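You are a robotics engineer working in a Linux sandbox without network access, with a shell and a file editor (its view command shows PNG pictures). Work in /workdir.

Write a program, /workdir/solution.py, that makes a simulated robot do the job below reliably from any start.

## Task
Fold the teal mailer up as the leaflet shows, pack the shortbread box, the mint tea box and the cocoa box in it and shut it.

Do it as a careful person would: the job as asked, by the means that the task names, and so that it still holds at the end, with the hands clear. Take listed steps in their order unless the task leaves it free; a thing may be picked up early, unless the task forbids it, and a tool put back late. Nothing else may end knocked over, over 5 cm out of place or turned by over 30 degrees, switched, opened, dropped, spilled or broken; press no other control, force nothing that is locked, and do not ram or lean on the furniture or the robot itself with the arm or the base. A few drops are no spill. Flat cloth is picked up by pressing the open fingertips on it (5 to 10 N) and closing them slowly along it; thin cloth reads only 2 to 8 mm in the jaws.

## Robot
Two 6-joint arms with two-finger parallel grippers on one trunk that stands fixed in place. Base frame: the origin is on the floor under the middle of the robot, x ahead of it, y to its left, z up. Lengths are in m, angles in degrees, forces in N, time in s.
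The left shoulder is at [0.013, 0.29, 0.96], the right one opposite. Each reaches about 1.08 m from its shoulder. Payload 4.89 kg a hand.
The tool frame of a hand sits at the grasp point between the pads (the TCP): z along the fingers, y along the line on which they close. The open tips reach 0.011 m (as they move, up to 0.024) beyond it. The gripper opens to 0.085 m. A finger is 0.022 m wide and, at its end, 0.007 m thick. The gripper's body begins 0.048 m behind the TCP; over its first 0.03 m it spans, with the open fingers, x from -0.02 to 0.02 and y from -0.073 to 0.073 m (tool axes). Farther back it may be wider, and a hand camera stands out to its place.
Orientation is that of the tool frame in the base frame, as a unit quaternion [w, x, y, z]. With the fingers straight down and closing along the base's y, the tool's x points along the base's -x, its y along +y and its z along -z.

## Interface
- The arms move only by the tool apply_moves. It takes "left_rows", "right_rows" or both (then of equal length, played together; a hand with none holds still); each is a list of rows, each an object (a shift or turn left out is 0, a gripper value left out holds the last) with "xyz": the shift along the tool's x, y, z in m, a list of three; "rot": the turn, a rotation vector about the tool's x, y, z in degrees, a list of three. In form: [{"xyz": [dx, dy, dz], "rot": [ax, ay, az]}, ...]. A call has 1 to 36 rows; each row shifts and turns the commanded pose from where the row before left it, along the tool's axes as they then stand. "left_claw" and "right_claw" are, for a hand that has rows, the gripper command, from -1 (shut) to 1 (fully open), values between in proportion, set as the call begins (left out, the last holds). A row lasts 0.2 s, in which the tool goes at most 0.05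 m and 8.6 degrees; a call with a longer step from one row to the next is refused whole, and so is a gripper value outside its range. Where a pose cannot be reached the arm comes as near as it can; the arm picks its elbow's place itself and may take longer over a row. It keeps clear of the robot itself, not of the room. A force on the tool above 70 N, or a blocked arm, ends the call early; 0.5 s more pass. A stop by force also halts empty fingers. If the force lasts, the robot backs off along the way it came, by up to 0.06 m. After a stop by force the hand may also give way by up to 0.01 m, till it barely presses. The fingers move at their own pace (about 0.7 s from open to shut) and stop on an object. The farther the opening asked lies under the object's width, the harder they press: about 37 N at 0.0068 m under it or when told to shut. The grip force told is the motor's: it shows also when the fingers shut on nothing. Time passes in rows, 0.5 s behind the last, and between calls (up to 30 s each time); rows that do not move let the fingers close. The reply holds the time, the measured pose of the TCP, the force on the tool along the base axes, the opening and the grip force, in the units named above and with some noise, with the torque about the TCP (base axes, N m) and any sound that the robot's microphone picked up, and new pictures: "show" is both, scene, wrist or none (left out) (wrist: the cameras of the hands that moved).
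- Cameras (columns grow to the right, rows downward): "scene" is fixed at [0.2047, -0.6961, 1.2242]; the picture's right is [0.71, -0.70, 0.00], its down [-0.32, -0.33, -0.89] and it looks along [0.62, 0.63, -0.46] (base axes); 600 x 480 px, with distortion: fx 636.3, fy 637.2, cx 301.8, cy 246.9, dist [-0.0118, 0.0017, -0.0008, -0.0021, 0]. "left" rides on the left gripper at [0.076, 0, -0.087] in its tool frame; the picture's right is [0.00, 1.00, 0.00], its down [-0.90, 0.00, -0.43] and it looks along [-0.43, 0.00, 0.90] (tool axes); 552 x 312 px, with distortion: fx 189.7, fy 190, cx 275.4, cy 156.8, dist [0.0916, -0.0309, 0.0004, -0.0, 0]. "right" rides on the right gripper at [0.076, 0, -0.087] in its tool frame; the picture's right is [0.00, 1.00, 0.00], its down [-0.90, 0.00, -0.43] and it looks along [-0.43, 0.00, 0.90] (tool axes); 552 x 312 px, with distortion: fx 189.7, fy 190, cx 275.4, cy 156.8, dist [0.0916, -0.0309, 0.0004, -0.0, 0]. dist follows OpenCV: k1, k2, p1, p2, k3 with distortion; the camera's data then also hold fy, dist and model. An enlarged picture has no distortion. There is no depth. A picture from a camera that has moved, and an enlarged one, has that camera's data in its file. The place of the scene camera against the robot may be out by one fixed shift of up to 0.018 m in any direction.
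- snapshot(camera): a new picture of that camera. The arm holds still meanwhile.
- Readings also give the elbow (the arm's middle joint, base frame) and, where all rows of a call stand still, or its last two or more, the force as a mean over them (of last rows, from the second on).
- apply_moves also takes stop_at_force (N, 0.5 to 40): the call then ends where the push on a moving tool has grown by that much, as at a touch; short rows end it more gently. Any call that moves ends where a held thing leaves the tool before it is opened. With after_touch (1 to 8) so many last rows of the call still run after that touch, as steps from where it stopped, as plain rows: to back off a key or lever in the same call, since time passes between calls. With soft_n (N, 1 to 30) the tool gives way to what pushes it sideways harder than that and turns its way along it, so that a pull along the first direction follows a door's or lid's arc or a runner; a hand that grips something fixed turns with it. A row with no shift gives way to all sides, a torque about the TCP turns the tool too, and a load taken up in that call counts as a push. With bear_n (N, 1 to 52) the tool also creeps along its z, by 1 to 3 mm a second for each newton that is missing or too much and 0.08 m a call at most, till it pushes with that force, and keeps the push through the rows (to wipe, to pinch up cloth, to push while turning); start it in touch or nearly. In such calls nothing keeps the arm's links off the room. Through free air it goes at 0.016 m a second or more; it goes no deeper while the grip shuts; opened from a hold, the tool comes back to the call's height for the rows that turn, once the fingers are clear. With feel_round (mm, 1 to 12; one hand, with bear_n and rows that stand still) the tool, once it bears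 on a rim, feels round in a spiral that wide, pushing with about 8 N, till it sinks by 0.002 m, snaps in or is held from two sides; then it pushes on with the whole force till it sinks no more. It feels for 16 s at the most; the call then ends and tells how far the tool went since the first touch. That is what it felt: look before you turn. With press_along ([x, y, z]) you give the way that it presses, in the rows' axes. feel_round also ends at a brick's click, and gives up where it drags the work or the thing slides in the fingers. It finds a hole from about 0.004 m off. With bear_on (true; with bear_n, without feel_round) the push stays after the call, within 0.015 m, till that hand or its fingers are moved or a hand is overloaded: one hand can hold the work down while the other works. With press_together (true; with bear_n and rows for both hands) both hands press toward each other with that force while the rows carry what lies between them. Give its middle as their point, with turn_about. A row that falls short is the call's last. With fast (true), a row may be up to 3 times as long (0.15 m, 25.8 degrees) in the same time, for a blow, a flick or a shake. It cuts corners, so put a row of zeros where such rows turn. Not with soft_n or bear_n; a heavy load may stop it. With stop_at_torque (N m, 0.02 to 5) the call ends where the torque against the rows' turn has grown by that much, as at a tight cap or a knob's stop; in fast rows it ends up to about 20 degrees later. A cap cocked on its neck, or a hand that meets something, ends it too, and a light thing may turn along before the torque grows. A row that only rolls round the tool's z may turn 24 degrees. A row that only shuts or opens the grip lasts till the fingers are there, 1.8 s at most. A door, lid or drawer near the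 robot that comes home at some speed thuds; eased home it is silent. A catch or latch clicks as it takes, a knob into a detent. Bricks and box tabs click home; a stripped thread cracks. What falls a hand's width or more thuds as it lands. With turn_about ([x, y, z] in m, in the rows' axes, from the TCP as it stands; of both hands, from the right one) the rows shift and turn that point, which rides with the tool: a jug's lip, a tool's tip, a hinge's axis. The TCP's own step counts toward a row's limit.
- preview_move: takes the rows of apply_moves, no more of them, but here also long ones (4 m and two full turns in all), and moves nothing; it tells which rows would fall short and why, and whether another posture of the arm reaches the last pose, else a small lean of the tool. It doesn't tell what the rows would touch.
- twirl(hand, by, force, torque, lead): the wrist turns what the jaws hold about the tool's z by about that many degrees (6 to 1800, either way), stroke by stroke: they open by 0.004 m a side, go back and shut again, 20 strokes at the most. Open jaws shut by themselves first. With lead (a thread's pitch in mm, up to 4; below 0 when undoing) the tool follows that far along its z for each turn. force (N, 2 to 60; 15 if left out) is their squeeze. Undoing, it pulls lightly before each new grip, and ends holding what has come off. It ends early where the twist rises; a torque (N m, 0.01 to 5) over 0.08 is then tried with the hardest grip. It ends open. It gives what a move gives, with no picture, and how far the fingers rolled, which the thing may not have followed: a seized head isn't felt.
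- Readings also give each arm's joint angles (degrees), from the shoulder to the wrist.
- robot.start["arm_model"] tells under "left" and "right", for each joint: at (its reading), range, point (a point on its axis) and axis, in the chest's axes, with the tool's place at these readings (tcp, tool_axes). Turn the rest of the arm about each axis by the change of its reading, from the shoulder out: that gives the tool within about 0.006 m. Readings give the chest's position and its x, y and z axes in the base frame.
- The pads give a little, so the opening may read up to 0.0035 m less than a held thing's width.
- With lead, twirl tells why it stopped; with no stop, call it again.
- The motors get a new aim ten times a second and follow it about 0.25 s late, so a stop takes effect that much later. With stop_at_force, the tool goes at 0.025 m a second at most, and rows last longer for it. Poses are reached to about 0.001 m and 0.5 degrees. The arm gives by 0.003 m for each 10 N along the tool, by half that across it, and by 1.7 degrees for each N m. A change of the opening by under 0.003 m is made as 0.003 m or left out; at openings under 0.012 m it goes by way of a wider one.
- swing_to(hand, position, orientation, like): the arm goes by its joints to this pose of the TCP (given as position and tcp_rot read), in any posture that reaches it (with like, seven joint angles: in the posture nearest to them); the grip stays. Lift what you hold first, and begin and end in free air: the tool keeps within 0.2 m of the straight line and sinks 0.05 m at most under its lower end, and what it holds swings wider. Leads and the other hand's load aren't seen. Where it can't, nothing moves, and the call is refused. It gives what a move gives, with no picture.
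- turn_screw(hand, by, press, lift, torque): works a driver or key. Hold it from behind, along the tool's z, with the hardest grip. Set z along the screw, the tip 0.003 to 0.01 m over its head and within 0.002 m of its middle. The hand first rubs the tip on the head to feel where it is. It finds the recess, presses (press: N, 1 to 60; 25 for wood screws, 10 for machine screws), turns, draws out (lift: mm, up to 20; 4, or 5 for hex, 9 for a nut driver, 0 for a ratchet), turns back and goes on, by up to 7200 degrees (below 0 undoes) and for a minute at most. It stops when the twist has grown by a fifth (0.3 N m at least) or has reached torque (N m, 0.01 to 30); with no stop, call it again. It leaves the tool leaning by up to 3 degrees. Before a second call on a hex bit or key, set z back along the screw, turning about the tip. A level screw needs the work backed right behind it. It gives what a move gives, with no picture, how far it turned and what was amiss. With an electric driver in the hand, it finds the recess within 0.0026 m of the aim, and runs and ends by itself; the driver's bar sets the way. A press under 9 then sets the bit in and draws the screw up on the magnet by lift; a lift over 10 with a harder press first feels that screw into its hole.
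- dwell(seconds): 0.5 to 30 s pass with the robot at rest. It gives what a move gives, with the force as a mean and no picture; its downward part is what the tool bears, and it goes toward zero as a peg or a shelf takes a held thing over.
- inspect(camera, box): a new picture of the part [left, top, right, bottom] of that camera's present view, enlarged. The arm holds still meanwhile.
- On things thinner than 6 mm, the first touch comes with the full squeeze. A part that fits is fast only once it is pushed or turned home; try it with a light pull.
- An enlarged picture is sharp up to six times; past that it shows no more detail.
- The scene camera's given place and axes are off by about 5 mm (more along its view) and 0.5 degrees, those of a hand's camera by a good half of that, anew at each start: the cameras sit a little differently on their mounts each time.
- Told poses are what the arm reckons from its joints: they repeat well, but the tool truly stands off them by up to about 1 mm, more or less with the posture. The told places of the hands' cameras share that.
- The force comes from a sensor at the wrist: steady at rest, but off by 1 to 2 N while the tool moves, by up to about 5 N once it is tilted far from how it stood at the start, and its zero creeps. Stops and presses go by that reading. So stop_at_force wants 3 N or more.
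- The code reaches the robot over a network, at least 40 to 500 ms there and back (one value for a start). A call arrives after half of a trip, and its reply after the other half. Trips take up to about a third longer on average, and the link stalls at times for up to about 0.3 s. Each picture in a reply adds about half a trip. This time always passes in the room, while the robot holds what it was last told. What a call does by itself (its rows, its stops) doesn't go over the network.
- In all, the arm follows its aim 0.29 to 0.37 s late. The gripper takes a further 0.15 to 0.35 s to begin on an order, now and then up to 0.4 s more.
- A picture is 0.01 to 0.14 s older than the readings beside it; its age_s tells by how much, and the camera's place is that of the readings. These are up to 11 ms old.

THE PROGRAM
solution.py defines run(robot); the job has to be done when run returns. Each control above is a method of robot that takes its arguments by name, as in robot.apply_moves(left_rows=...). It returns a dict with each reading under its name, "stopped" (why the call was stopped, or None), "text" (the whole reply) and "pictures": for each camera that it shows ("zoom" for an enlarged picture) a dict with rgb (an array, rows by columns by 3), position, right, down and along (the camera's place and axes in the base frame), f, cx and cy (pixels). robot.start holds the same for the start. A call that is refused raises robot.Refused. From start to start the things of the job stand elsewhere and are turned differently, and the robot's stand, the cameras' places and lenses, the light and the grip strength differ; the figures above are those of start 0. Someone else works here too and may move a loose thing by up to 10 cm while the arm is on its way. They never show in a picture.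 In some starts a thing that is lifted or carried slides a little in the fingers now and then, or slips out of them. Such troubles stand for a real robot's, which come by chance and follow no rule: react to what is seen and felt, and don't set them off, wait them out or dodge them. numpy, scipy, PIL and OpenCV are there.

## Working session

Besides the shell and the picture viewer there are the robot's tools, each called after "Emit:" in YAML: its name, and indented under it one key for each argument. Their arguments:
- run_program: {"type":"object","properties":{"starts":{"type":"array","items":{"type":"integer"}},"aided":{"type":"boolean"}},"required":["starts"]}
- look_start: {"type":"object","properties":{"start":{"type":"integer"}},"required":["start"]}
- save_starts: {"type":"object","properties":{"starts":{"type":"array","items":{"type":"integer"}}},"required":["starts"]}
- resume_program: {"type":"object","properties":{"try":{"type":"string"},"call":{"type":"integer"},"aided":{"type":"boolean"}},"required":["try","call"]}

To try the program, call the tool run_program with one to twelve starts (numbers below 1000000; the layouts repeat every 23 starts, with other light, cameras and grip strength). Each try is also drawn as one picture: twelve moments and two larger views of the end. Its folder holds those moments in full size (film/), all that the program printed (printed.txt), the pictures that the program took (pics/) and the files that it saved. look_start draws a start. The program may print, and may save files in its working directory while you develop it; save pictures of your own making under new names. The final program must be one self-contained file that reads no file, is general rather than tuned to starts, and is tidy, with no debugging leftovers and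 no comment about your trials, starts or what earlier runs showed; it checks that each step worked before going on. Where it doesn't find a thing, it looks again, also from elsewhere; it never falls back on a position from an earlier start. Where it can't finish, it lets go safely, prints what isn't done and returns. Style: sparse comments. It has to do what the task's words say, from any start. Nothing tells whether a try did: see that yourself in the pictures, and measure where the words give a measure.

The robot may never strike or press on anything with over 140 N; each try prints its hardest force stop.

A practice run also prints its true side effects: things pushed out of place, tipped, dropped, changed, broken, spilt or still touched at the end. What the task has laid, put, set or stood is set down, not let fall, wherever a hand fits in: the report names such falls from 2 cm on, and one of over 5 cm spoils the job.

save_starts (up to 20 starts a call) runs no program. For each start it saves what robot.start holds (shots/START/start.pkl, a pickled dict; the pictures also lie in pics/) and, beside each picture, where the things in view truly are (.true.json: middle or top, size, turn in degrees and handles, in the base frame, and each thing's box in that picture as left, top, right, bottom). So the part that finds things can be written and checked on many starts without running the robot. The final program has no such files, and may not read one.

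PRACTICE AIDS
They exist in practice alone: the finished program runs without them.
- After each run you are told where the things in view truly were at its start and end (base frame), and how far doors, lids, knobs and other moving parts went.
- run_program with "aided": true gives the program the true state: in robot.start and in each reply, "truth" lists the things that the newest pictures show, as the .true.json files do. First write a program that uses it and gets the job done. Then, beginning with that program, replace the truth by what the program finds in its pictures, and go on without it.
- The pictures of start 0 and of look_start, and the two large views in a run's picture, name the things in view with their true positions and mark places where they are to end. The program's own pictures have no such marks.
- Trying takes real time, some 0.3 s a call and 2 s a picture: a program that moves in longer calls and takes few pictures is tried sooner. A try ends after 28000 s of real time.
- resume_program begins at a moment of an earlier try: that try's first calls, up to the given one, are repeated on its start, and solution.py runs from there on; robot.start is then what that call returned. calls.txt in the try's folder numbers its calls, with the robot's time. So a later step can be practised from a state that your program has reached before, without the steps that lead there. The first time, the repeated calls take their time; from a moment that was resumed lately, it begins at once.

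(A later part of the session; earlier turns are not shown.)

```bash
cd /workdir && cat dev/port.py dev/dbg.py dev/t7.py; cat last.sh; ls runs | tail -12; ls runs/041_start8 runs/041_start8/film
```

```text
# ---------------------------------------------------------------- carrying

SQUEEZE = 2.5
PIVOT = np.array([0.0, 50, 0])
WORK_AREA = np.mgrid[-325:326:25, -50:326:25, 0:1].reshape(3, -1).T
TRAY_AREA = np.mgrid[-170:171:20, -80:161:20, 0:1].reshape(3, -1).T
SLOT_X, HIGH_GRIP = 48.0, 19.0
NOOKS = {'front': (145, -60.3, FRONT), 'back': (145, 60.3, BACK), 'flap': (77.5, 232.2, BACK)}


def gripper_points(width):
    tip, half = tip_reach(width), width / 2
    corners = [(11, half + y, tip - z) for y in (0, 13) for z in (0, 12, 24, 36)] + [(14, half + 31, tip - 41), (15, 74, -70), (53, 20, -83)]
    return np.array([(a * x, b * y, z) for x, y, z in corners for a in (-1, 1) for b in (-1, 1)] + [(97, y, z) for y in (-14, 14) for z in (-83, -115)])


def side_of(box):
    return RIGHT if box.values[1] < MIDDLE_Y else LEFT


def packing_grip(box):
    """The short box goes in last, between the others, so it is held by its ends with the knuckles above the rim."""
    axis, height = (0, HIGH_GRIP) if box.colour == 'cocoa' else (1, 9)
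    return dict(axes=[axis], tilts=[0], depth=box.size[2] - height)


class Porter:
    def __init__(self, arms, eyes):
        self.arms, self.eyes = arms, eyes
        self.gripped, self.felt = None, dict.fromkeys(NAME, 0.3)

    def clearance(self, T, width, name):
        """How far the gripper stays from the table, the other boxes and the leaflet, which leans back."""
        points = apply(T, gripper_points(width))
        height = points[:, 2] - TABLE_Z
        gaps = [height + 8, self.eyes.room(points) + 0.3 * height - 10]
        for other in self.eyes.boxes.values():
            if other.colour != name:
                outside = np.abs(apply(np.linalg.inv(other.frame), points) - Z * other.size / 2) - other.size / 2
                gaps.append(outside.max(1))
        return np.min(gaps)

    def grasps(self, box, axes=(1, 0), tilts=(0, 12, 24, 36, -12, -24, -36, -48), depth=24.0):
        """Reachable, clear grips as (pose in the box's frame, width), best first. The jaws close along one of the axes."""
        found = []
        for axis in axes:
            width = box.size[axis]
            for camera in (90 * (1 - axis), 90 * (1 - axis) + 180):
                for tilt in tilts:
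                    G = hand((0, 0, box.size[2] - depth + 11 * abs(sin(tilt))), tilt, camera + 180, camera, width)
                    G[:2, 3] = 0
                    T, side = box.frame @ G, side_of(box)
                    path = [shifted(T, dx=12), shifted(T, dz=45), *between(self.eyes.station @ mirrored(STANDBY, side), withdrawn(T, 85))]
                    clear = min(self.clearance(withdrawn(T, by), min(width + 22, OPEN), box.colour) for by in (0, 25, 85))
                    if clear > 2 and self.arms.reaches(side, path):
                        found.append((abs(tilt) + 25 * (width > 50) + 40 * (width > 76) + T[0, 0] * 10 - 4 * min(clear, 12), G, width))
        return [grasp[1:] for grasp in sorted(found, key=lambda grasp: grasp[0])]

    def pick(self, name, **choice):
        """Looks at the box from just above, then grips it gently. Returns the hand, its pose in the box's frame and the width."""
        for _ in range(6):
            box = self.eyes.boxes[name]
            side, options = side_of(box), self.grasps(box, **choice)
            if not options:
                return None
            G, width = options[0]
            hover = withdrawn(box.frame @ G, 85)
            seen = find_box(name, self.eyes.look({side: self.way(side, hover)}), box.values[:2])
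            if seen is None:
                self.eyes.find(name)
                continue
            seen.values[2] = box.values[2] + wrap(seen.values[2] - box.values[2], 180)
            self.eyes.boxes[name] = seen
            self.eyes.note(name)
            if max(apart(seen.frame, box.frame)) > 8 or (seen.size != box.size).any():
                continue
            T = seen.frame @ G
            self.arms.go({side: [withdrawn(T, 45)]}, {side: min(width + 22, OPEN)}, rest=1)
            if not self.arms.move({side: [T]}, stop_at_force=8):
                self.arms.grip(side, width - SQUEEZE)
                self.gripped, held = self.eyes.glance(side), Box(name, seen.size, *seen.values)
                quality = fit(held, [self.gripped], reaches=(6, 4, 2))
                self.eyes.note('gripped', self.arms.width(side), self.arms.read(side, 'grasp_force'), quality, (held.values - seen.values)[:2] @ T[:2, 0])
                if self.arms.holds(side) and (quality > 0.42 or not choice):
                    return side, G, width
            self.release(side, width + 22)
        raise Failed(f'the {name} box could not be gripped')

    def way(self, side, T):
        """The straight way to a pose, or by way of the standby pose where the wrist cannot turn that way round."""
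        return [T] if self.arms.reaches(side, between(self.arms.aim[side], T)) else [self.eyes.station @ mirrored(STANDBY, side), T]

    def carry(self, side, name, T, then):
        """Carries the held box low over the table to T and on. Where it gets lost, looks for it and returns False."""
        start = self.arms.aim[side]
        others = [box.values[:2] for box in self.eyes.boxes.values() if box.colour != name]
        lift = 18 if cdist(np.linspace(start, T, 30)[:, :2, 3], others).min() > 105 else 44
        stopped = self.arms.move({side: [shifted(start, dz=lift), shifted(T, dz=lift), *then]}, step=20)
        self.eyes.note('carried', self.arms.width(side), self.arms.read(side, 'grasp_force'), self.arms.force(side), self.arms.reply['stopped'])
        if not stopped and self.arms.holds(side):
            return True
        self.release(side, OPEN, 60)
        self.eyes.find(name)
        return False

    def set_down(self, side, T):
        """Lowers the held box until it stands. Returns how much too high that was."""
        self.arms.move({side: [shifted(T, dz=-4)]}, step=2, stop_at_force=4)
        self.eyes.note('set down', self.arms.aim[side][2, 3] - T[2, 3], self.arms.width(side), self.arms.read(side, 'grasp_force'))
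        return self.arms.aim[side][2, 3] - T[2, 3]

    def release(self, side, width, by=70):
        self.arms.grip(side, min(width, OPEN))
        self.arms.go({side: [withdrawn(self.arms.aim[side], by)]})

    def free_spots(self, box, busy):
        """The box moved to each place that is out of the way and within easy reach, nearest first."""
        side, others = side_of(box), [other.values[:2] for other in self.eyes.boxes.values() if other is not box]
        spots = apply(self.eyes.station, np.mgrid[380:541:20, 40:281:20, 0:1].reshape(3, -1).T * (side, 1, 1))[:, :2]
        spare = np.min([cdist(spots, busy).min(1) - 70, cdist(spots, others).min(1) - 125, self.eyes.room(spots) - 65], 0)
        cost = 0.3 * np.linalg.norm(spots - box.values[:2], axis=1) - 3 * np.minimum(spare, 10)
        return [Box(box.colour, box.size, *spots[i], box.values[2] + yaw) for i in np.argsort(cost) if spare[i] > -15 for yaw in (0, 45, -45)]

    def put_aside(self, name, busy):
        for _ in range(5):
            box = self.eyes.boxes[name]
            if cdist(box.footprint(), busy).min() > 20 and self.grasps(box, **packing_grip(box)):
                return
            held = self.pick(name)
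            if held is None:
                raise Failed(f'the {name} box is out of reach')
            side, G, width = held
            box, start = self.eyes.boxes[name], self.arms.aim[side]
            for spot in self.free_spots(box, busy):
                T = spot.frame @ G
                if self.arms.reaches(side, [*between(shifted(start, dz=45), shifted(T, dz=45)), T, withdrawn(T, 85)]) \
                        and self.clearance(T, width + 22, name) > 8 and self.grasps(spot, **packing_grip(spot)):
                    break
            else:
                self.release(side, width + 22)
                raise Failed(f'there is no room to put the {name} box aside')
            if self.carry(side, name, T, [shifted(T, dz=14)]):
                self.set_down(side, T)
                spot.values[:2] = (self.arms.aim[side] @ np.linalg.inv(G))[:2, 3]
                self.eyes.boxes[name] = spot
                self.release(side, width + 22, 85)
        raise Failed(f'the {name} box could not be put aside')

    # ------------------------------------------------------------ the flat blank

    def route(self):
        """Poses of the blank: clear of the leaflet first, then round, then out to the table's edge."""
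        start, goal = (T @ pose(PIVOT) for T in (self.eyes.mailer.frame, self.eyes.station))
        stops = [start, goal]
        if apart(start, goal)[1] > 8:
            stops[1:1] = [pose(shifted(goal, dx=25)[:3, 3], T[:3, :3]) for T in stops]
        poses = [start]
        for A, B in zip(stops, stops[1:]):
            count = int(max(np.divide(apart(A, B), (12, 3)))) + 1
            poses += [blend(A, B, (k + 1) / count) for k in range(count)]
        return [T @ pose(-PIVOT) for T in poses]

    def clear_way(self):
        busy = np.vstack([apply(T, BLANK[::5] * 1.04) for T in self.route()] + [apply(self.eyes.station, WORK_AREA)])[:, :2]
        for name in sorted(BOXES, key=lambda name: self.eyes.boxes[name].values[0]):
            self.put_aside(name, busy)

    def cages(self, route):
        """Pairs of fingers in opposite nooks of the blank, each with the number of poses of the route that it can follow."""
        def finger(side, nook, half):
            x, y, end = NOOKS[nook]
            camera = 90 * round((-135 * side - yaw_of(route[0]) - np.clip(turned / 2, -50, 50)) / 90)
            size = (7, 11) if camera % 180 else (11, 7)
            return lambda gap, z: hand((half * (x + gap + size[0]), y + end * (gap + size[1]), z), camera=camera)

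        turned = wrap(yaw_of(route[-1]) - yaw_of(route[0]))
        for half, far, side in product(NAME, ('back', 'flap'), NAME):
            fingers = {side: finger(side, 'front', half), -side: finger(-side, far, -half)}
            count = 0
            for T in route:
                right, left = (T @ fingers[side](12, 0) for side in (RIGHT, LEFT))
                if not (self.arms.reaches(RIGHT, [right, shifted(right, dz=80)]) and self.arms.reaches(LEFT, [left, shifted(left, dz=80)]) and arm_gap(right, left) > 150
                        and left[1, 3] - right[1, 3] > 170 and self.eyes.room([right[:3, 3], left[:3, 3]]).min() > 25):
                    break
                count += 1
            yield count + 0.5 * (far == 'back') + 0.25 * (half * turned > 0), fingers

    def skim(self, side, path, felt):
        """Keeps a fingertip down on the table, but just above it while it has yet to come in over the edge."""
        inside = apply(np.linalg.inv(self.eyes.station), [T[:3, 3] for T in path])[:, 1] - TABLE_EDGE_Y
        if inside[0] > 5:
            self.felt[side] = max(felt, -1)
        coming = [here < 15 and inside[k:].max() > max(here, -18) + 0.5 for k, here in enumerate(inside)]
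        return [shifted(T, dz=self.felt[side] + (1.0 if high else -0.5)) for T, high in zip(path, coming)]

    def slide_blank(self):
        """Two shut grippers cage the blank by its edges and slide it, square, over the table's edge."""
        for _ in range(12):
            off = np.linalg.inv(self.eyes.station) @ self.eyes.mailer.frame
            if abs(off[0, 3]) < 12 and abs(off[1, 3]) + 3 * abs(yaw_of(off)) < 5:
                return
            self.clear_way()
            route = self.route()
            count, fingers = max(self.cages(route), key=lambda cage: cage[0])
            if count < 2:
                raise Failed('the flat mailer cannot be reached with both hands')
            route = route[:int(count)]
            self.eyes.note('cage', count, len(self.route()))
            self.arms.go({side: self.way(side, route[0] @ f(9, 80))[-2:] for side, f in fingers.items()}, dict.fromkeys(NAME, SHUT))
            self.arms.go({side: [route[0] @ f(9, 15)] for side, f in fingers.items()})
            self.arms.move({side: [route[0] @ f(9, -2.5)] for side, f in fingers.items()}, step=3, rest=1, stop_at_force=16)
            felt = {side: self.arms.measured(side)[2, 3] - tip_reach(SHUT) - TABLE_Z for side in NAME}
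            self.eyes.note('felt', felt, self.arms.force(RIGHT), self.arms.force(LEFT))
            if max(felt.values()) < 1.7:
                self.arms.move({side: self.skim(side, [T @ f(1.3, 0) for T in route], felt[side]) for side, f in fingers.items()}, stop_at_force=15)
                self.eyes.note('slid', self.arms.force(RIGHT), self.arms.force(LEFT), self.arms.reply['stopped'])
                T = self.arms.aim[RIGHT] @ np.linalg.inv(fingers[RIGHT](1.3, 0))
                self.eyes.mailer.values[:3] = *T[:2, 3], yaw_of(T)
            self.arms.go({side: [self.eyes.mailer.frame @ f(5, z) for z in (4, 80)] for side, f in fingers.items()})
            self.eyes.locate()
        raise Failed("the flat mailer could not be brought to the table's edge")

    # ------------------------------------------------------------ packing

    def slide_out(self, side, width, by):
        """Takes the box again higher up, so that the knuckles clear the rim, and moves it toward the side wall."""
        self.arms.grip(side, width + 4)
        T = self.arms.aim[side].copy()
        T[2, 3] = TABLE_Z + CARD + HIGH_GRIP + tip_reach(width)
        self.arms.go({side: [T]}, step=5)
        self.arms.grip(side, width - SQUEEZE)
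        out = shifted(T, *self.eyes.mailer.frame[:2, 0] * by)
        self.arms.move({side: [shifted(T, dz=2), shifted(out, dz=2)]}, step=4, stop_at_force=6)
        self.arms.go({side: [out]}, step=2)
        self.eyes.note('slid out', self.arms.width(side), self.arms.force(side))

    def pack(self, name, slot, middle=0.0):
        """Stands the box in the left (-1), middle (0) or right (+1) slot of the tray, coming in from the front to miss the wings."""
        for nudge in (0, 0, 2.5, -2.5, 0, 0):
            self.put_aside(name, apply(self.eyes.mailer.frame, TRAY_AREA)[:, :2])
            held = self.pick(name, **packing_grip(self.eyes.boxes[name]))
            if held is None:
                continue
            side, G, width = held
            box, frame, home = self.eyes.boxes[name], self.eyes.mailer.frame, self.arms.aim[side]
            yaw = max((90, -90), key=lambda yaw: (turn(Z, yaw) @ G[:3, 0]) @ (-Y if slot else side * X))

            def at(x, y, z):
                return frame @ flat_pose(x, y, yaw, z) @ G

            x, y, front = (23 * slot, 1, -32) if slot else (middle + nudge, -8, -58)
            over = RIM_Z + 18
            door = [at(side * 150, front, over), at(x, front, over), at(x, y - 3, over)]
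            if not self.carry(side, name, at(side * 190, -32, 0), door):
                continue
            slip = slippage(box, home, self.gripped, self.eyes.glance(side))
            self.eyes.note('slip', slip, slippage.match)
            if slip is not None:
                G = G @ pose(-slip)
                if not self.arms.move({side: [at(x, y - 3, over), at(x, y, 45), at(x, y, CARD + 15)]}, step=4, stop_at_force=5):
                    self.set_down(side, at(x, y, CARD))
                    if slot:
                        self.slide_out(side, width, SLOT_X * slot - x)
                    self.arms.grip(side, width + (3 if slot else 10))
                    self.arms.go({side: [shifted(self.arms.aim[side], dz=25), at(x, y, 55), *door[::-1], frame @ mirrored(STANDBY, side)]}, step=20)
                    box.values[:], box.level = (*at(SLOT_X * slot or x, y, 0)[:2, 3], yaw_of(frame) + 90), CARD
                    return
            self.eyes.note('blocked', self.arms.aim[side][2, 3] - at(x, y, CARD)[2, 3], self.arms.reply['stopped'])
            self.arms.move({side: [*door[::-1], at(side * 200, -32, over), shifted(home, dz=60), shifted(home, dz=24)]}, step=20)
            self.set_down(side, home)
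            self.release(side, width + 22, 85)
            self.eyes.locate()
        raise Failed(f'the {name} box could not be packed')

import pickle
_log = open('log.txt', 'w')
TR = {}
def log(*a):
    _log.write(' '.join(str(x) for x in a) + '\n'); _log.flush()
def truth(reply):
    for t in reply.get('truth') or []: TR[t['name'].replace('teal mailer ', '')] = t
def true_frame():
    m = TR['teal mailer']; return flat_pose(m['centre'][0] * 1000, m['centre'][1] * 1000, m['yaw'], 740)
SHORT = lambda n: ''.join(w[0] for w in n.split())
LOOK = False; HIDE = []
def note(self, tag):
    a = self.arms; sur = 'OPT' in globals()
    extra = [l for l in a.reply['text'].split('\n') if l and not l.startswith(('time_s', 'left_', 'right_', 'chest', 'left joints', 'right joints'))]
    if sur: truth(a.reply)
    elif LOOK:
        for t in TR.values(): t['old'] = 1
        truth(a.robot.snapshot(camera='scene'))
    if not LOOK:
        R = self.eyes.mailer.frame[:3, :3].T
        return log(f"{a.reply['time_s']:6.1f} . {tag:11s}", 'L', (R @ a.force(LEFT)).round(), round(a.width(LEFT)), 'R', (R @ a.force(RIGHT)).round(), round(a.width(RIGHT)), *extra)
    D = np.linalg.inv(self.eyes.mailer.frame) @ true_frame() if 'teal mailer' in TR else np.eye(4)
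    R = self.eyes.mailer.frame[:3, :3].T
    log(f"{a.reply['time_s']:6.1f} {tag:11s}", 'off', D[:2, 3].round(), round(yaw_of(D), 1), 'tilt', TR.get('teal mailer', {}).get('tilt'), '|', *[f"{SHORT(k)}={t['now']:.0f}" for k, t in sorted(TR.items()) if abs(t.get('now', 0)) > 1.5 and 'old' not in t and (LOOK or tag == 'TRUE') and not (HIDE and SHORT(k) in HIDE)],
        '| L', (R @ a.force(LEFT)).round(), round(a.width(LEFT)), 'R', (R @ a.force(RIGHT)).round(), round(a.width(RIGHT)), *extra, a.robot.touched() if sur else '')
Folder.note = note

def aided_drag(a, goal, side=RIGHT):
    G = hand((0, 30, CARD), width=OPEN)
    for it in range(6):
        M = true_frame(); d = apart(M, goal); log('drag', M[:2, 3], yaw_of(M))
        if d[0] < 2.5 and d[1] < 1.5: break
        aim = blend(M, goal, 1.2)
        a.go({side: [shifted(M @ G, dz=30), shifted(M @ G, dz=2)]}, {side: OPEN})
        a.go({side: [shifted(M @ G, dz=-3)]}, step=2)
        a.go({side: [shifted(aim @ G, dz=-3)]}, step=20)
        a.go({side: [shifted(aim @ G, dz=30)]}, show='wrist'); truth(a.reply)

def relocate(self):
    a = self.arms
    truth(a.reply if 'OPT' in globals() else a.robot.snapshot(camera='scene'))
    self.frame = true_frame()
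Folder.relocate = relocate


SHOTS = []
def keep(tag, reply):
    truth(reply)
    for name, p in reply['pictures'].items():
        SHOTS.append(dict(tag=tag, name=name, pic=p, reply={k: v for k, v in reply.items() if k not in ('pictures', 'arm_model')}, truth={k: dict(v) for k, v in TR.items()}))
    pickle.dump(SHOTS, open('shots.pkl', 'wb'))

def f1(x): return str(np.round(x, 2).tolist() if isinstance(x, (np.ndarray, float, np.floating)) else {k: round(float(v), 2) for k, v in x.items()} if isinstance(x, dict) else x)
LONG = {'front': 'front wall', 'back': 'back wall', 'lid': 'lid', 'flap': 'tuck flap', 'ear': 'ear', 'wing': 'lid wing', 'outer': 'outer wall', 'top': 'wall top', 'inner': 'inner wall'}
def long_name(c): return LONG[c] if isinstance(c, str) else ' '.join([NAME[c[1]]] + [{-1: 'front', 1: 'back'}[e] for e in c[2:]] + [LONG[c[0]]])
SEEN = {}
def eyes_note(self, tag, *more):
    out = []
    if tag in BOXES:
        b = self.boxes[tag]; t = TR.get(tag + ' box'); out = [b.values, 'h', b.size[2], 'q', getattr(b, 'quality', None)]
        if t: out += ['err', np.r_[b.values[:2] - np.array(t['centre'][:2]) * 1e3, wrap(b.values[2] - t['yaw'], 180)].round(1)]
    if tag == 'packed' and more[0] + ' box' in TR:
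        t = TR[more[0] + ' box']; out = [apply(np.linalg.inv(true_frame()), np.array(t['centre']) * 1e3).round(1), round(wrap(t['yaw'] - TR['teal mailer']['yaw'] - 90, 180)), 'tilt', t.get('tilt')]
    if tag in ('survey', 'locate'):
        m = self.mailer; t = TR.get('teal mailer'); out = [m.values[:3].round(1)]
        if t: out += ['err', np.r_[m.values[:2] - np.array(t['centre'][:2]) * 1e3, wrap(m.values[2] - t['yaw'])].round(1)]
        for c in m.creases:
            t = TR.get(long_name(c), {'old': 1}); now = (m.angle(c), t.get('now', 0) if 'old' not in t else SEEN.get(c, (0, 0))[1])
            if c not in SEEN or np.abs(np.subtract(now, SEEN[c])).max() > 2.5 or 'old' not in t and abs(now[0] - now[1]) > 6:
                SEEN[c] = now; out += [f"{SHORT(long_name(c))}={now[0]:.0f}" + (f"/{now[1]:.0f}" if 'old' not in t else '')]
    log(f"{self.arms.reply['time_s']:6.1f} {tag:11s}", *map(f1, out), *map(f1, more))
Eyes.note = eyes_note
def eyes_glance(self, side):
    t = self.arms.reply['time_s']
    if not SHOTS or SHOTS[-1]['t'] != t:
        for v in TR.values(): v['old'] = 1
    r = self.arms.robot.snapshot(camera=NAME[side]); truth(r); w = self.arms.width(side)
    SHOTS.append(dict(name=NAME[side], pic=r['pictures'][NAME[side]], t=t, mount=self.mounts[side], truth={k: dict(v) for k, v in TR.items()}, peek=w < 80, T=self.arms.measured(side), w=w,
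        mailer=self.mailer and (self.mailer.values.copy(), list(self.mailer.creases))))
    return View(r['pictures'][NAME[side]], self.mounts[side], w)
Eyes.glance = eyes_glance
def save(): pickle.dump(SHOTS, open('shots.pkl', 'wb'))

STAGES = [[('back', 89), ('lid', -11)], [('front', 90)], [(('ear', RIGHT, d), 93) for d in NAME], [(('ear', LEFT, d), 93) for d in NAME], [],
    [('front', 90), ('back', 90), *[((c, s), 90) for c in ('outer', 'top', 'inner') for s in NAME], *[(('ear', s, d), 90) for s in NAME for d in NAME]], [('flap', 55), (('wing', RIGHT), 95)], [(('wing', LEFT), 95)]]
def resume(robot, stage):
    """Eyes as they would be after so many stages, from the truth and the calibration of the earlier try."""
    if 'left_position' not in robot.start: robot.start = robot.dwell(seconds=0.5)
    a = Arms(robot); e = Eyes(a)
    for c in ('scene',): truth(robot.snapshot(camera=c))
    t = TR['teal mailer']; e.mailer = Mailer(t['centre'][0] * 1e3, t['centre'][1] * 1e3, t['yaw'])
    for c, v in sum(STAGES[:stage], []): e.mailer.expect(c, v)
    e.station = flat_pose(CAL['edge'] - TABLE_EDGE_Y, MIDDLE_Y, -90, TABLE_Z); a.y_range = (-780, 530)
    for s in NAME: e.mounts[s][:] = CAL[NAME[s]]
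    for n, z in BOXES.items(): e.boxes[n] = Box(n, z, *CAL[n])
    x, y = GRID[..., 0], GRID[..., 1]; bl = (x > 1030) & (y > -260) & (y < 140) | (y < -680) | (y > 465) | (x > CAL['edge'] + 700); e.room_map = cv2.distanceTransform((~bl).astype(np.uint8), cv2.DIST_L2, 5) * CELL
    return a, e, Folder(a, e), Porter(a, e)

def run(robot):
    job = Job(robot); truth(robot.start)
    try: job.do(); log('DONE')
    except Failed as x: log('FAILED', x)
    finally:
        if 'STUB' not in globals(): save()
#!/bin/bash
# usage: last.sh [tail lines] [grep pattern]
cd /workdir; n=$(ls runs | sort -V | tail -1 | cut -c1-3); date
for d in runs/${n}_*; do echo "== $d"; grep -v '^  *[\^~]\|frozen\|robot_link\|runpy' $d/printed.txt | tail -${1:-4} | cut -c1-300; cat $(find $d -name log.txt) | grep -E "${2:-.}" | cut -c1-330; done
040_start12
040_start13
040_start17
040_start3
040_start8
040_start9
041_start0
041_start12
041_start13
041_start17
041_start8
041_start9
runs/041_start8:
calls.txt
film
film.png
log.txt
pics
printed.txt
shots.pkl
solution.py

runs/041_start8/film:
00_0s.png
01_23s.png
02_40s.png
03_66s.png
04_84s.png
05_104s.png
06_126s.png
07_153s.png
08_193s.png
09_233s.png
10_275s.png
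11_309s.png
```

```bash
cd /workdir && for s in 8 9 17 0; do echo "== $s"; grep -n "" runs/041_start$s/log.txt | awk '/back over/{f=1} f' | cut -c1-260 | head -32; done
```

```text
== 8
25: 114.7 . back over   L [-1.  4. 34.] 86 R [-0.  9. 17.] 0
26: 123.0 . back        L [ 0.  1. -1.] 85 R [ 0. -0. -0.] 0
27: 125.6 locate      [646.6, -43.4, -88.5] err [-0.4, 0.6, 0.5] l=-9/-9 rbe=-36 lbe=-36 bw=87 0.97
28: 147.0 . front over  L [-5. -7. 46.] 86 R [ 0.  0. 14.] 0
29: 152.6 . front       L [-6. -8. 47.] 86 R [-0. -0. -0.] 0
30: 157.5 locate      [648.4, -44.3, -88.0] err [0.4, 0.7, -0.0] rfe=-40/-40 lfe=-38/-40 fw=93/92 0.97
31: 177.4 . ear over    L [-0. -8. 29.] 20 R [ 0.  1. -0.] 0
32: 181.2 . ear         L [-0. -8. 29.] 20 R [-0.  0. -1.] 0
33: 195.3 . ear over    L [ 2. -5. 29.] 20 R [ 0. -1. -1.] 0
34: 199.1 . ear         L [ 2. -5. 29.] 20 R [-0.  0. -1.] 0
35: 208.1 locate      [649.0, -44.3, -88.1] err [0.0, 0.7, -0.1] rbe=95/95 bw=79 rfe=94/94 fw=85/86 0.96
36: 229.0 . ear over    L [ 4. -2.  2.] 0 R [ 2. -6. 30.] 21
37: 232.8 . ear         L [ 4. -3.  2.] 0 R [ 2. -5. 30.] 21
38: 245.1 . ear over    L [ 4. -3.  2.] 0 R [ 1. -5. 30.] 21
39: 248.9 . ear         L [ 4. -3.  2.] 0 R [ 1. -5. 31.] 21
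40: 254.2 . straight    L [ 3. -3.  2.] 0 R [10. -3. 31.] 22
41: 262.0 . straight    L [ 5. -3.  2.] 0 R [10. -1. 30.] 22
42: 274.6 locate      [660.1, -51.3, -100.6] err [0.1, 0.7, 0.4] lbe=93/93 bw=66 lfe=94/96 fw=89/85 0.91
43: 285.1 PROBLEM     the top of the left wall stopped in row 9 (left hand): the force on the tool passed its limit at 80 N (the readings are from after the stop); the commanded pose is now the measured one
44: 292.4 locate      [661.7, -53.6, -100.5] err [0.7, 0.4, 0.5] lwt=-0 0.91
45: 292.4 MISSED      the top of the left wall
46: 301.9 PROBLEM     the top of the left wall stopped in row 9 (left hand): the force on the tool passed its limit at 86 N (the readings are from after the stop); the commanded pose is now the measured one
47: 309.0 locate      [662.7, -55.9, -100.3] err [0.7, 1.1, -0.3] fw=93/85 0.91
48: 309.0 MISSED      the top of the left wall
49:FAILED the top of the left wall did not stay folded
== 9
45: 206.4 . back over   L [-3.  1. 35.] 86 R [ 0.  7. 19.] 0
46: 214.5 . back        L [-1.  0. -1.] 85 R [ 0. -0. -0.] 0
47: 217.1 locate      [598.2, -38.5, -89.4] err [-0.8, 1.5, 0.6] l=-7/-8 rbe=-34 lbe=-35 bw=86 0.97
48: 238.9 . front over  L [-4. -7. 47.] 86 R [-0.  1. 15.] 0
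49: 244.4 . front       L [-4. -8. 48.] 86 R [-0. -1. -0.] 0
50: 249.4 locate      [598.9, -38.8, -89.3] err [-0.1, 1.2, -0.3] rfe=-39/-40 lfe=-39/-41 fw=92/92 0.94
51: 268.9 . ear over    L [-1. -4. 29.] 21 R [-0.  2.  1.] 0
52: 272.6 . ear         L [-1. -3. 29.] 21 R [-1.  1. -1.] 0
53: 285.0 . ear over    L [-1. -3. 29.] 21 R [-1.  0. -1.] 0
54: 288.8 . ear         L [-1. -2. 29.] 21 R [-1.  1. -1.] 0
55: 297.8 locate      [599.3, -38.7, -89.3] err [0.3, 1.3, -0.3] rbe=95/93 bw=78 rfe=94/96 fw=84/86 0.91
56: 318.2 . ear over    L [-0.  2. -2.] 0 R [ 1. -5. 31.] 22
57: 322.9 . ear         L [-0.  1. -3.] 0 R [ 1. -5. 31.] 22
58: 336.9 . ear over    L [-1. -0. -3.] 0 R [ 0. -5. 31.] 22
59: 340.7 . ear         L [-0.  0. -3.] 0 R [ 1. -4. 31.] 22
60: 345.3 . straight    L [-2.  1. -4.] 0 R [11.  0. 28.] 21
61: 352.4 . straight    L [-1.  0. -2.] 0 R [ 8.  1. 29.] 21
62: 363.3 locate      [610.4, -45.9, -101.6] err [-0.6, 1.1, 0.4] l=22/-8 lbe=93/93 bw=70 lfe=94/94 fw=89/85 0.69
63: 363.3 locate      [645.6, -53.5, -101.3] err [34.6, -6.5, 0.7] l=-50/-8 bw=105 lfe=-40/94 0.4
64: 367.6 locate      [610.3, -46.2, -101.7] err [-0.7, 0.8, 0.3] l=15/-8 bw=65 lfe=94/94 fw=74 0.6
65: 367.6 locate      [610.2, -45.5, -101.6] err [-0.8, 1.5, 0.4] l=-6/-8 fw=87 0.82
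66: 378.3 PROBLEM     the top of the left wall stopped in row 11 (left hand): the force on the tool passed its limit at 107 N (the readings are from after the stop); the commanded pose is now the measured one
67: 385.7 locate      [610.5, -46.8, -101.4] err [-0.5, 1.2, -0.4] lwt=-1 0.91
68: 385.7 MISSED      the top of the left wall
69: 395.4 PROBLEM     the top of the left wall stopped in row 9 (left hand): the force on the tool passed its limit at 88 N (the readings are from after the stop); the commanded pose is now the measured one
70: 402.7 locate      [611.7, -49.1, -101.3] err [-0.3, 0.9, -0.3] fw=90/85 0.91
71: 402.7 MISSED      the top of the left wall
72:FAILED the top of the left wall did not stay folded
== 17
41: 179.6 . back over   L [-5.  1. 36.] 86 R [-1. 10. 19.] 0
42: 187.7 . back        L [-3.  1.  0.] 85 R [0. 0. 0.] 0
43: 190.2 locate      [598.4, -38.3, -90.6] err [-0.6, 0.7, 0.4] l=-9/-10 rbe=-38 lbe=-38 bw=87 0.98
44: 211.2 . front over  L [-7. -8. 46.] 86 R [-0.  0. 17.] 0
45: 216.8 . front       L [-8. -8. 47.] 86 R [-0.  0. -0.] 0
46: 221.6 locate      [599.5, -38.8, -90.4] err [0.5, 0.2, -0.4] rfe=-39/-40 lfe=-38/-41 fw=92/92 0.96
47: 240.4 . ear over    L [-3. -5. 30.] 21 R [ 1.  1. -1.] 0
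48: 244.1 . ear         L [-3. -4. 30.] 21 R [ 0. -0. -1.] 0
49: 256.2 . ear over    L [-3. -5. 28.] 21 R [ 1. -1. -1.] 0
50: 259.9 . ear         L [-2. -6. 31.] 21 R [ 0.  0. -2.] 0
51: 268.8 locate      [599.7, -38.7, -90.4] err [-0.3, 0.3, -0.4] rbe=94/93 bw=79 rfe=94/95 fw=84/86 0.96
52: 289.1 . ear over    L [ 1.  1. -3.] 0 R [ 2. -6. 31.] 21
53: 293.6 . ear         L [ 1. -0. -3.] 0 R [ 2. -6. 32.] 21
54: 308.2 . ear over    L [-2. -1. -1.] 0 R [ 1. -4. 30.] 20
55: 311.9 . ear         L [ 1. -1. -2.] 0 R [ 2. -4. 30.] 20
56: 317.1 . straight    L [-1. -0. -2.] 0 R [11. -1. 31.] 22
57: 324.1 . straight    L [-0. -1. -2.] 0 R [11. -1. 31.] 22
58: 334.5 locate      [610.7, -46.6, -103.3] err [-0.3, 0.4, -0.3] lbe=96/94 bw=65 lfe=94/94 fw=89/85 0.9
59: 343.6 PROBLEM     the top of the left wall stopped in row 9 (left hand): the force on the tool passed its limit at 94 N (the readings are from after the stop); the commanded pose is now the measured one
60: 350.7 locate      [610.6, -48.6, -103.1] err [0.6, 1.4, -0.1] lwt=-1 0.9
61: 350.7 MISSED      the top of the left wall
62: 359.6 PROBLEM     the top of the left wall stopped in row 9 (left hand): the force on the tool passed its limit at 70 N (the readings are from after the stop); the commanded pose is now the measured one
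63: 366.7 locate      [610.2, -50.6, -102.9] err [0.2, 0.4, 0.1] fw=94/85 0.91
64: 366.7 MISSED      the top of the left wall
65:FAILED the top of the left wall did not stay folded
== 0
29: 132.8 . back over   L [-1.  1. 35.] 86 R [ 0.  9. 14.] 0
30: 142.3 . back        L [ 0.  0. -0.] 85 R [ 0. -1.  0.] 0
31: 145.0 locate      [600.9, -40.3, -90.0] err [-0.1, -0.3, 0.0] l=-8/-9 rbe=-37 lbe=-36 bw=87 0.97
32: 167.5 . front over  L [-5. -8. 48.] 86 R [ 2.  0. 14.] 0
33: 173.2 . front       L [-5. -8. 49.] 86 R [-0. -0.  0.] 0
34: 178.3 locate      [601.8, -40.5, -89.8] err [0.8, -0.5, 0.2] rfe=-38/-40 lfe=-37/-40 fw=91/92 0.95
35: 199.3 . ear over    L [-1. -6. 29.] 22 R [ 1.  2. -3.] 0
36: 203.2 . ear         L [-1. -5. 29.] 22 R [ 1.  0. -4.] 0
37: 217.5 . ear over    L [-1. -5. 30.] 22 R [ 2. -0. -3.] 0
38: 221.4 . ear         L [ 1. -4. 29.] 22 R [ 1.  1. -4.] 0
39: 230.8 locate      [603.0, -40.1, -89.9] err [1.0, -0.1, 0.1] rbe=93/94 bw=78 rfe=94/96 fw=85/84 0.96
40: 251.3 . ear over    L [ 1. -2.  0.] 0 R [ 3. -5. 30.] 21
41: 256.0 . ear         L [ 1. -3. -0.] 0 R [ 3. -5. 31.] 21
42: 270.4 . ear over    L [ 1. -4.  0.] 0 R [ 3. -4. 30.] 21
43: 274.2 . ear         L [ 1. -3.  0.] 0 R [ 1. -3. 30.] 20
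44: 279.8 . straight    L [-5.  9.  1.] 0 R [  3. -15.  31.] 20
45: 288.6 . straight    L [  1. -10.   3.] 0 R [ 3. -4. 29.] 20
46: 300.8 locate      [603.6, -40.8, -89.4] err [0.6, 0.2, -0.4] l=-2/-4 lbe=94/95 bw=84 lfe=94/96 fw=89/92 0.96
47: 318.8 . lift over   L [-7. -3.  1.] 0 R [  2. -10.  44.] 0
48: 323.5 . lift        L [ 1. -1. -2.] 0 R [ 3. -9. 44.] 0
49: 330.7 locate      [604.3, -41.1, -89.5] err [0.3, -0.1, 0.5] lwt=67/65 0.96
50: 347.0 . lift over   L [-1. -3. -2.] 0 R [ 1. -6. 39.] 22
51: 351.5 . lift        L [ 1. -1. -2.] 0 R [ 1. -6. 39.] 22
52: 354.4 . under       L [ 1. -3. -0.] 50 R [ 1. -6. 40.] 22
53: 358.4 . up          L [-1. -3. -1.] 50 R [ 1. -6. 39.] 22
54: 361.5 . topped      L [-1.  0.  0.] 50 R [ 0. -5. 39.] 22
55: 372.0 . low         L [ 7.  3. -1.] 27 R [ 1. -5. 40.] 21
56: 374.1 . closing     L [ 4.  1. -1.] 17 R [ 1. -5. 39.] 22
57: 377.9 . closing     L [ 1.  0. -1.] 11 R [ 1. -5. 39.] 21
58: 380.2 . squeezed    L [-2.  1. -1.] 9 R [ 1. -5. 39.] 21
59: 382.8 . down        L [ 2. -5. 24.] 13 R [ 1. -5. 38.] 21
60: 386.0 . held        L [-5. -5. 17.] 9 R [ 1. -5. 38.] 21
```

View /workdir/runs/041_start8/film.png

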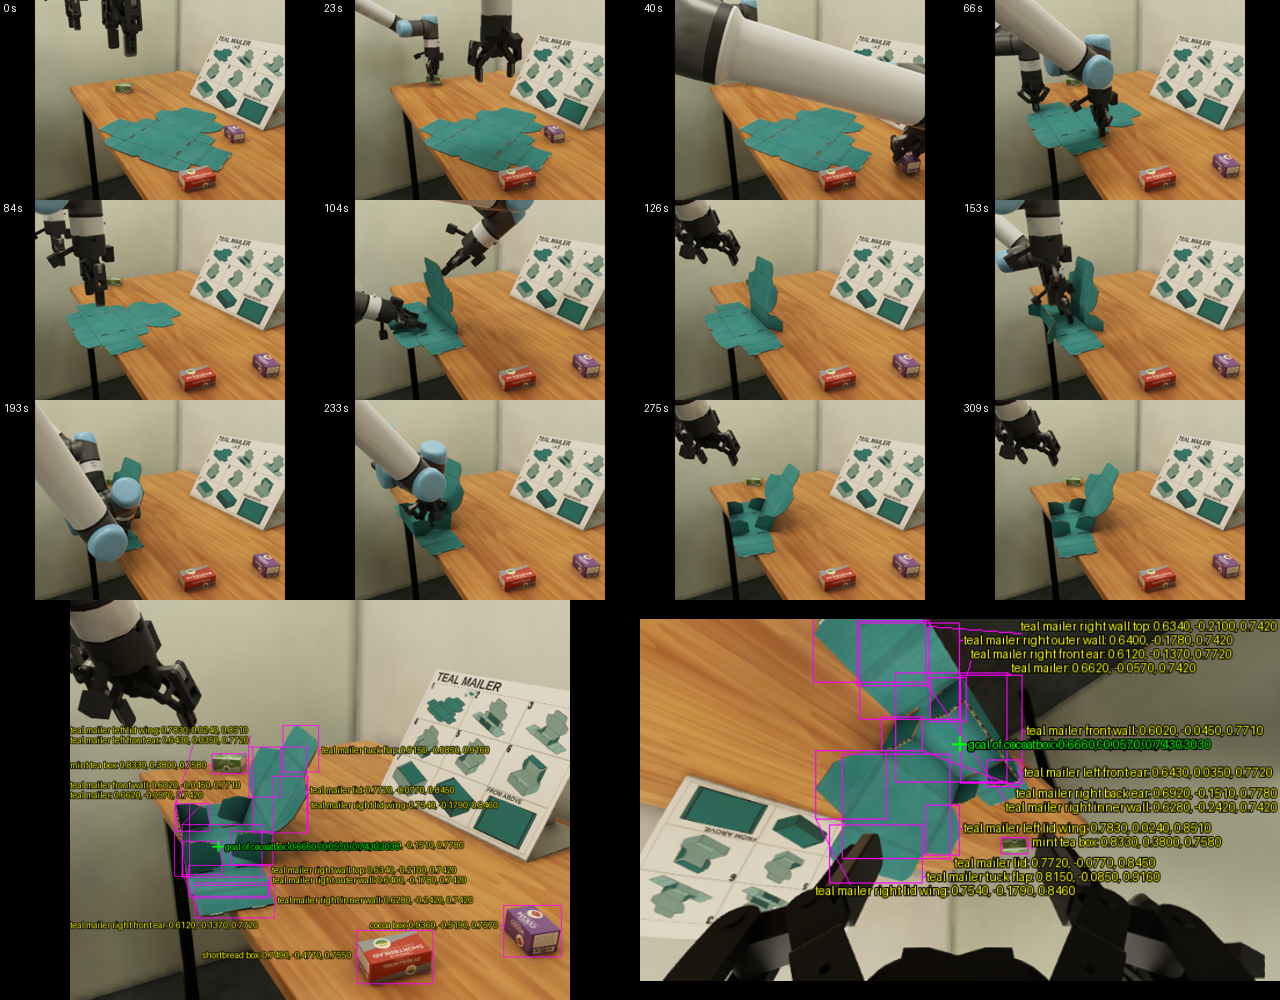

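```bash
cd /workdir && for s in 13 0 12; do echo "== $s"; tail -12 runs/041_start$s/log.txt | cut -c1-300; done; tail -22 runs/041_start13/calls.txt | cut -c1-260; cat runs/041_start13/printed.txt | cut -c1-600 | tail -30
```

```text
== 13
 841.9 set down    0.31 59.7 6.6
 853.0 locate      [661.5, -45.3, -88.8] err [2.5, -0.3, 0.2] 0.91
 853.0 packed      [0.9, -6.0, 20.0] 0 tilt 0 cocoa [np.float32(0.7), np.float32(0.58), np.float32(0.68)]
 866.3 . lid 60      L [-1. -4. 26.] 21 R [1. 3. 2.] 64
 868.2 . lid 42      L [-1. -4. 26.] 21 R [2. 2. 2.] 64
 872.6 . lid off     L [-1. -4. 26.] 21 R [ 2. -0. -3.] 64
 878.7 . wedged      L [-1. -3. 25.] 21 R [ 1. -2.  4.] 65
 880.9 . entered     L [-1. -3. 25.] 21 R [-0.  1.  5.] 66
 883.8 . down        L [-1. -4. 26.] 21 R [1. 2. 1.] 64 stopped in row 3 (right hand): the held thing left the tool; the commanded pose is now the measured one
 892.8 . released    L [-1. -3. 25.] 21 R [ 1.  0. -1.] 64
 903.0 locate      [661.8, -46.2, -88.7] err [2.8, -1.2, 0.3] l=93/81 lfe=93/90 tf=91/97 0.87
DONE
== 0
 772.4 set down    -0.39 59.2 6.1
 783.4 locate      [658.4, -43.4, -89.4] err [2.4, -0.4, -0.4] rfe=93/90 0.94
 783.4 packed      [1.9, -6.0, 20.0] 0 tilt 0 cocoa [np.float32(0.63), np.float32(0.47), np.float32(0.63)]
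 796.7 . lid 60      L [ 1. -4. 24.] 20 R [2. 1. 2.] 64
 798.6 . lid 42      L [ 0. -4. 24.] 20 R [1. 1. 3.] 64
 802.9 . lid off     L [-0. -4. 24.] 20 R [1. 1. 1.] 64
 809.0 . wedged      L [ 0. -3. 24.] 20 R [ 2. -3.  3.] 64
 810.9 . entered     L [ 0. -4. 24.] 20 R [ 0. -3.  5.] 65
 813.1 . down        L [ 0. -3. 24.] 20 R [1. 1. 4.] 64
 822.4 . released    L [ 0. -3. 24.] 20 R [ 1. -1.  1.] 64
 832.4 locate      [657.9, -44.0, -89.5] err [1.9, 0.0, 0.5] l=93 lfe=93/90 tf=91/91 0.95
DONE
== 12
 776.7 set down    -0.09 59.7 5.2
 787.5 locate      [648.6, -46.1, -88.9] err [0.6, -1.1, 0.1] lbe=87 0.95
 787.5 packed      [2.8, -9.1, 20.0] 0 tilt 0 cocoa [np.float32(0.56), np.float32(0.45), np.float32(0.63)]
 800.4 . lid 60      L [ 1. -4. 24.] 21 R [0. 2. 1.] 64
 802.2 . lid 42      L [ 1. -4. 24.] 21 R [0. 2. 1.] 64
 806.4 . lid off     L [ 0. -4. 24.] 21 R [ 0. -1.  0.] 64
 812.4 . wedged      L [ 0. -4. 25.] 21 R [-1. -3.  2.] 65
 814.2 . entered     L [ 1. -3. 24.] 21 R [-1. -2.  4.] 66
 817.5 . down        L [ 0. -4. 24.] 21 R [0. 1. 3.] 65
 826.6 . released    L [ 1. -3. 24.] 21 R [-0. -0. -0.] 64
 836.7 locate      [648.6, -45.7, -89.1] err [0.6, -0.7, -0.1] l=93 rfe=93/90 lfe=93/90 tf=91/92 0.95
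DONE
330 850.3 s apply_moves
331 853.0 s apply_moves
332 853.2 s snapshot
333 853.5 s snapshot
334 856.5 s apply_moves
335 857.8 s apply_moves
336 859.7 s apply_moves
337 863.0 s apply_moves
338 866.3 s apply_moves
339 868.2 s apply_moves
340 872.6 s apply_moves
341 878.7 s apply_moves
342 880.9 s apply_moves
343 881.9 s apply_moves
344 883.8 s apply_moves
345 889.5 s dwell
346 892.8 s apply_moves
347 896.6 s apply_moves
348 900.3 s apply_moves
349 903.0 s apply_moves
350 903.5 s snapshot
351 903.8 s snapshot
```

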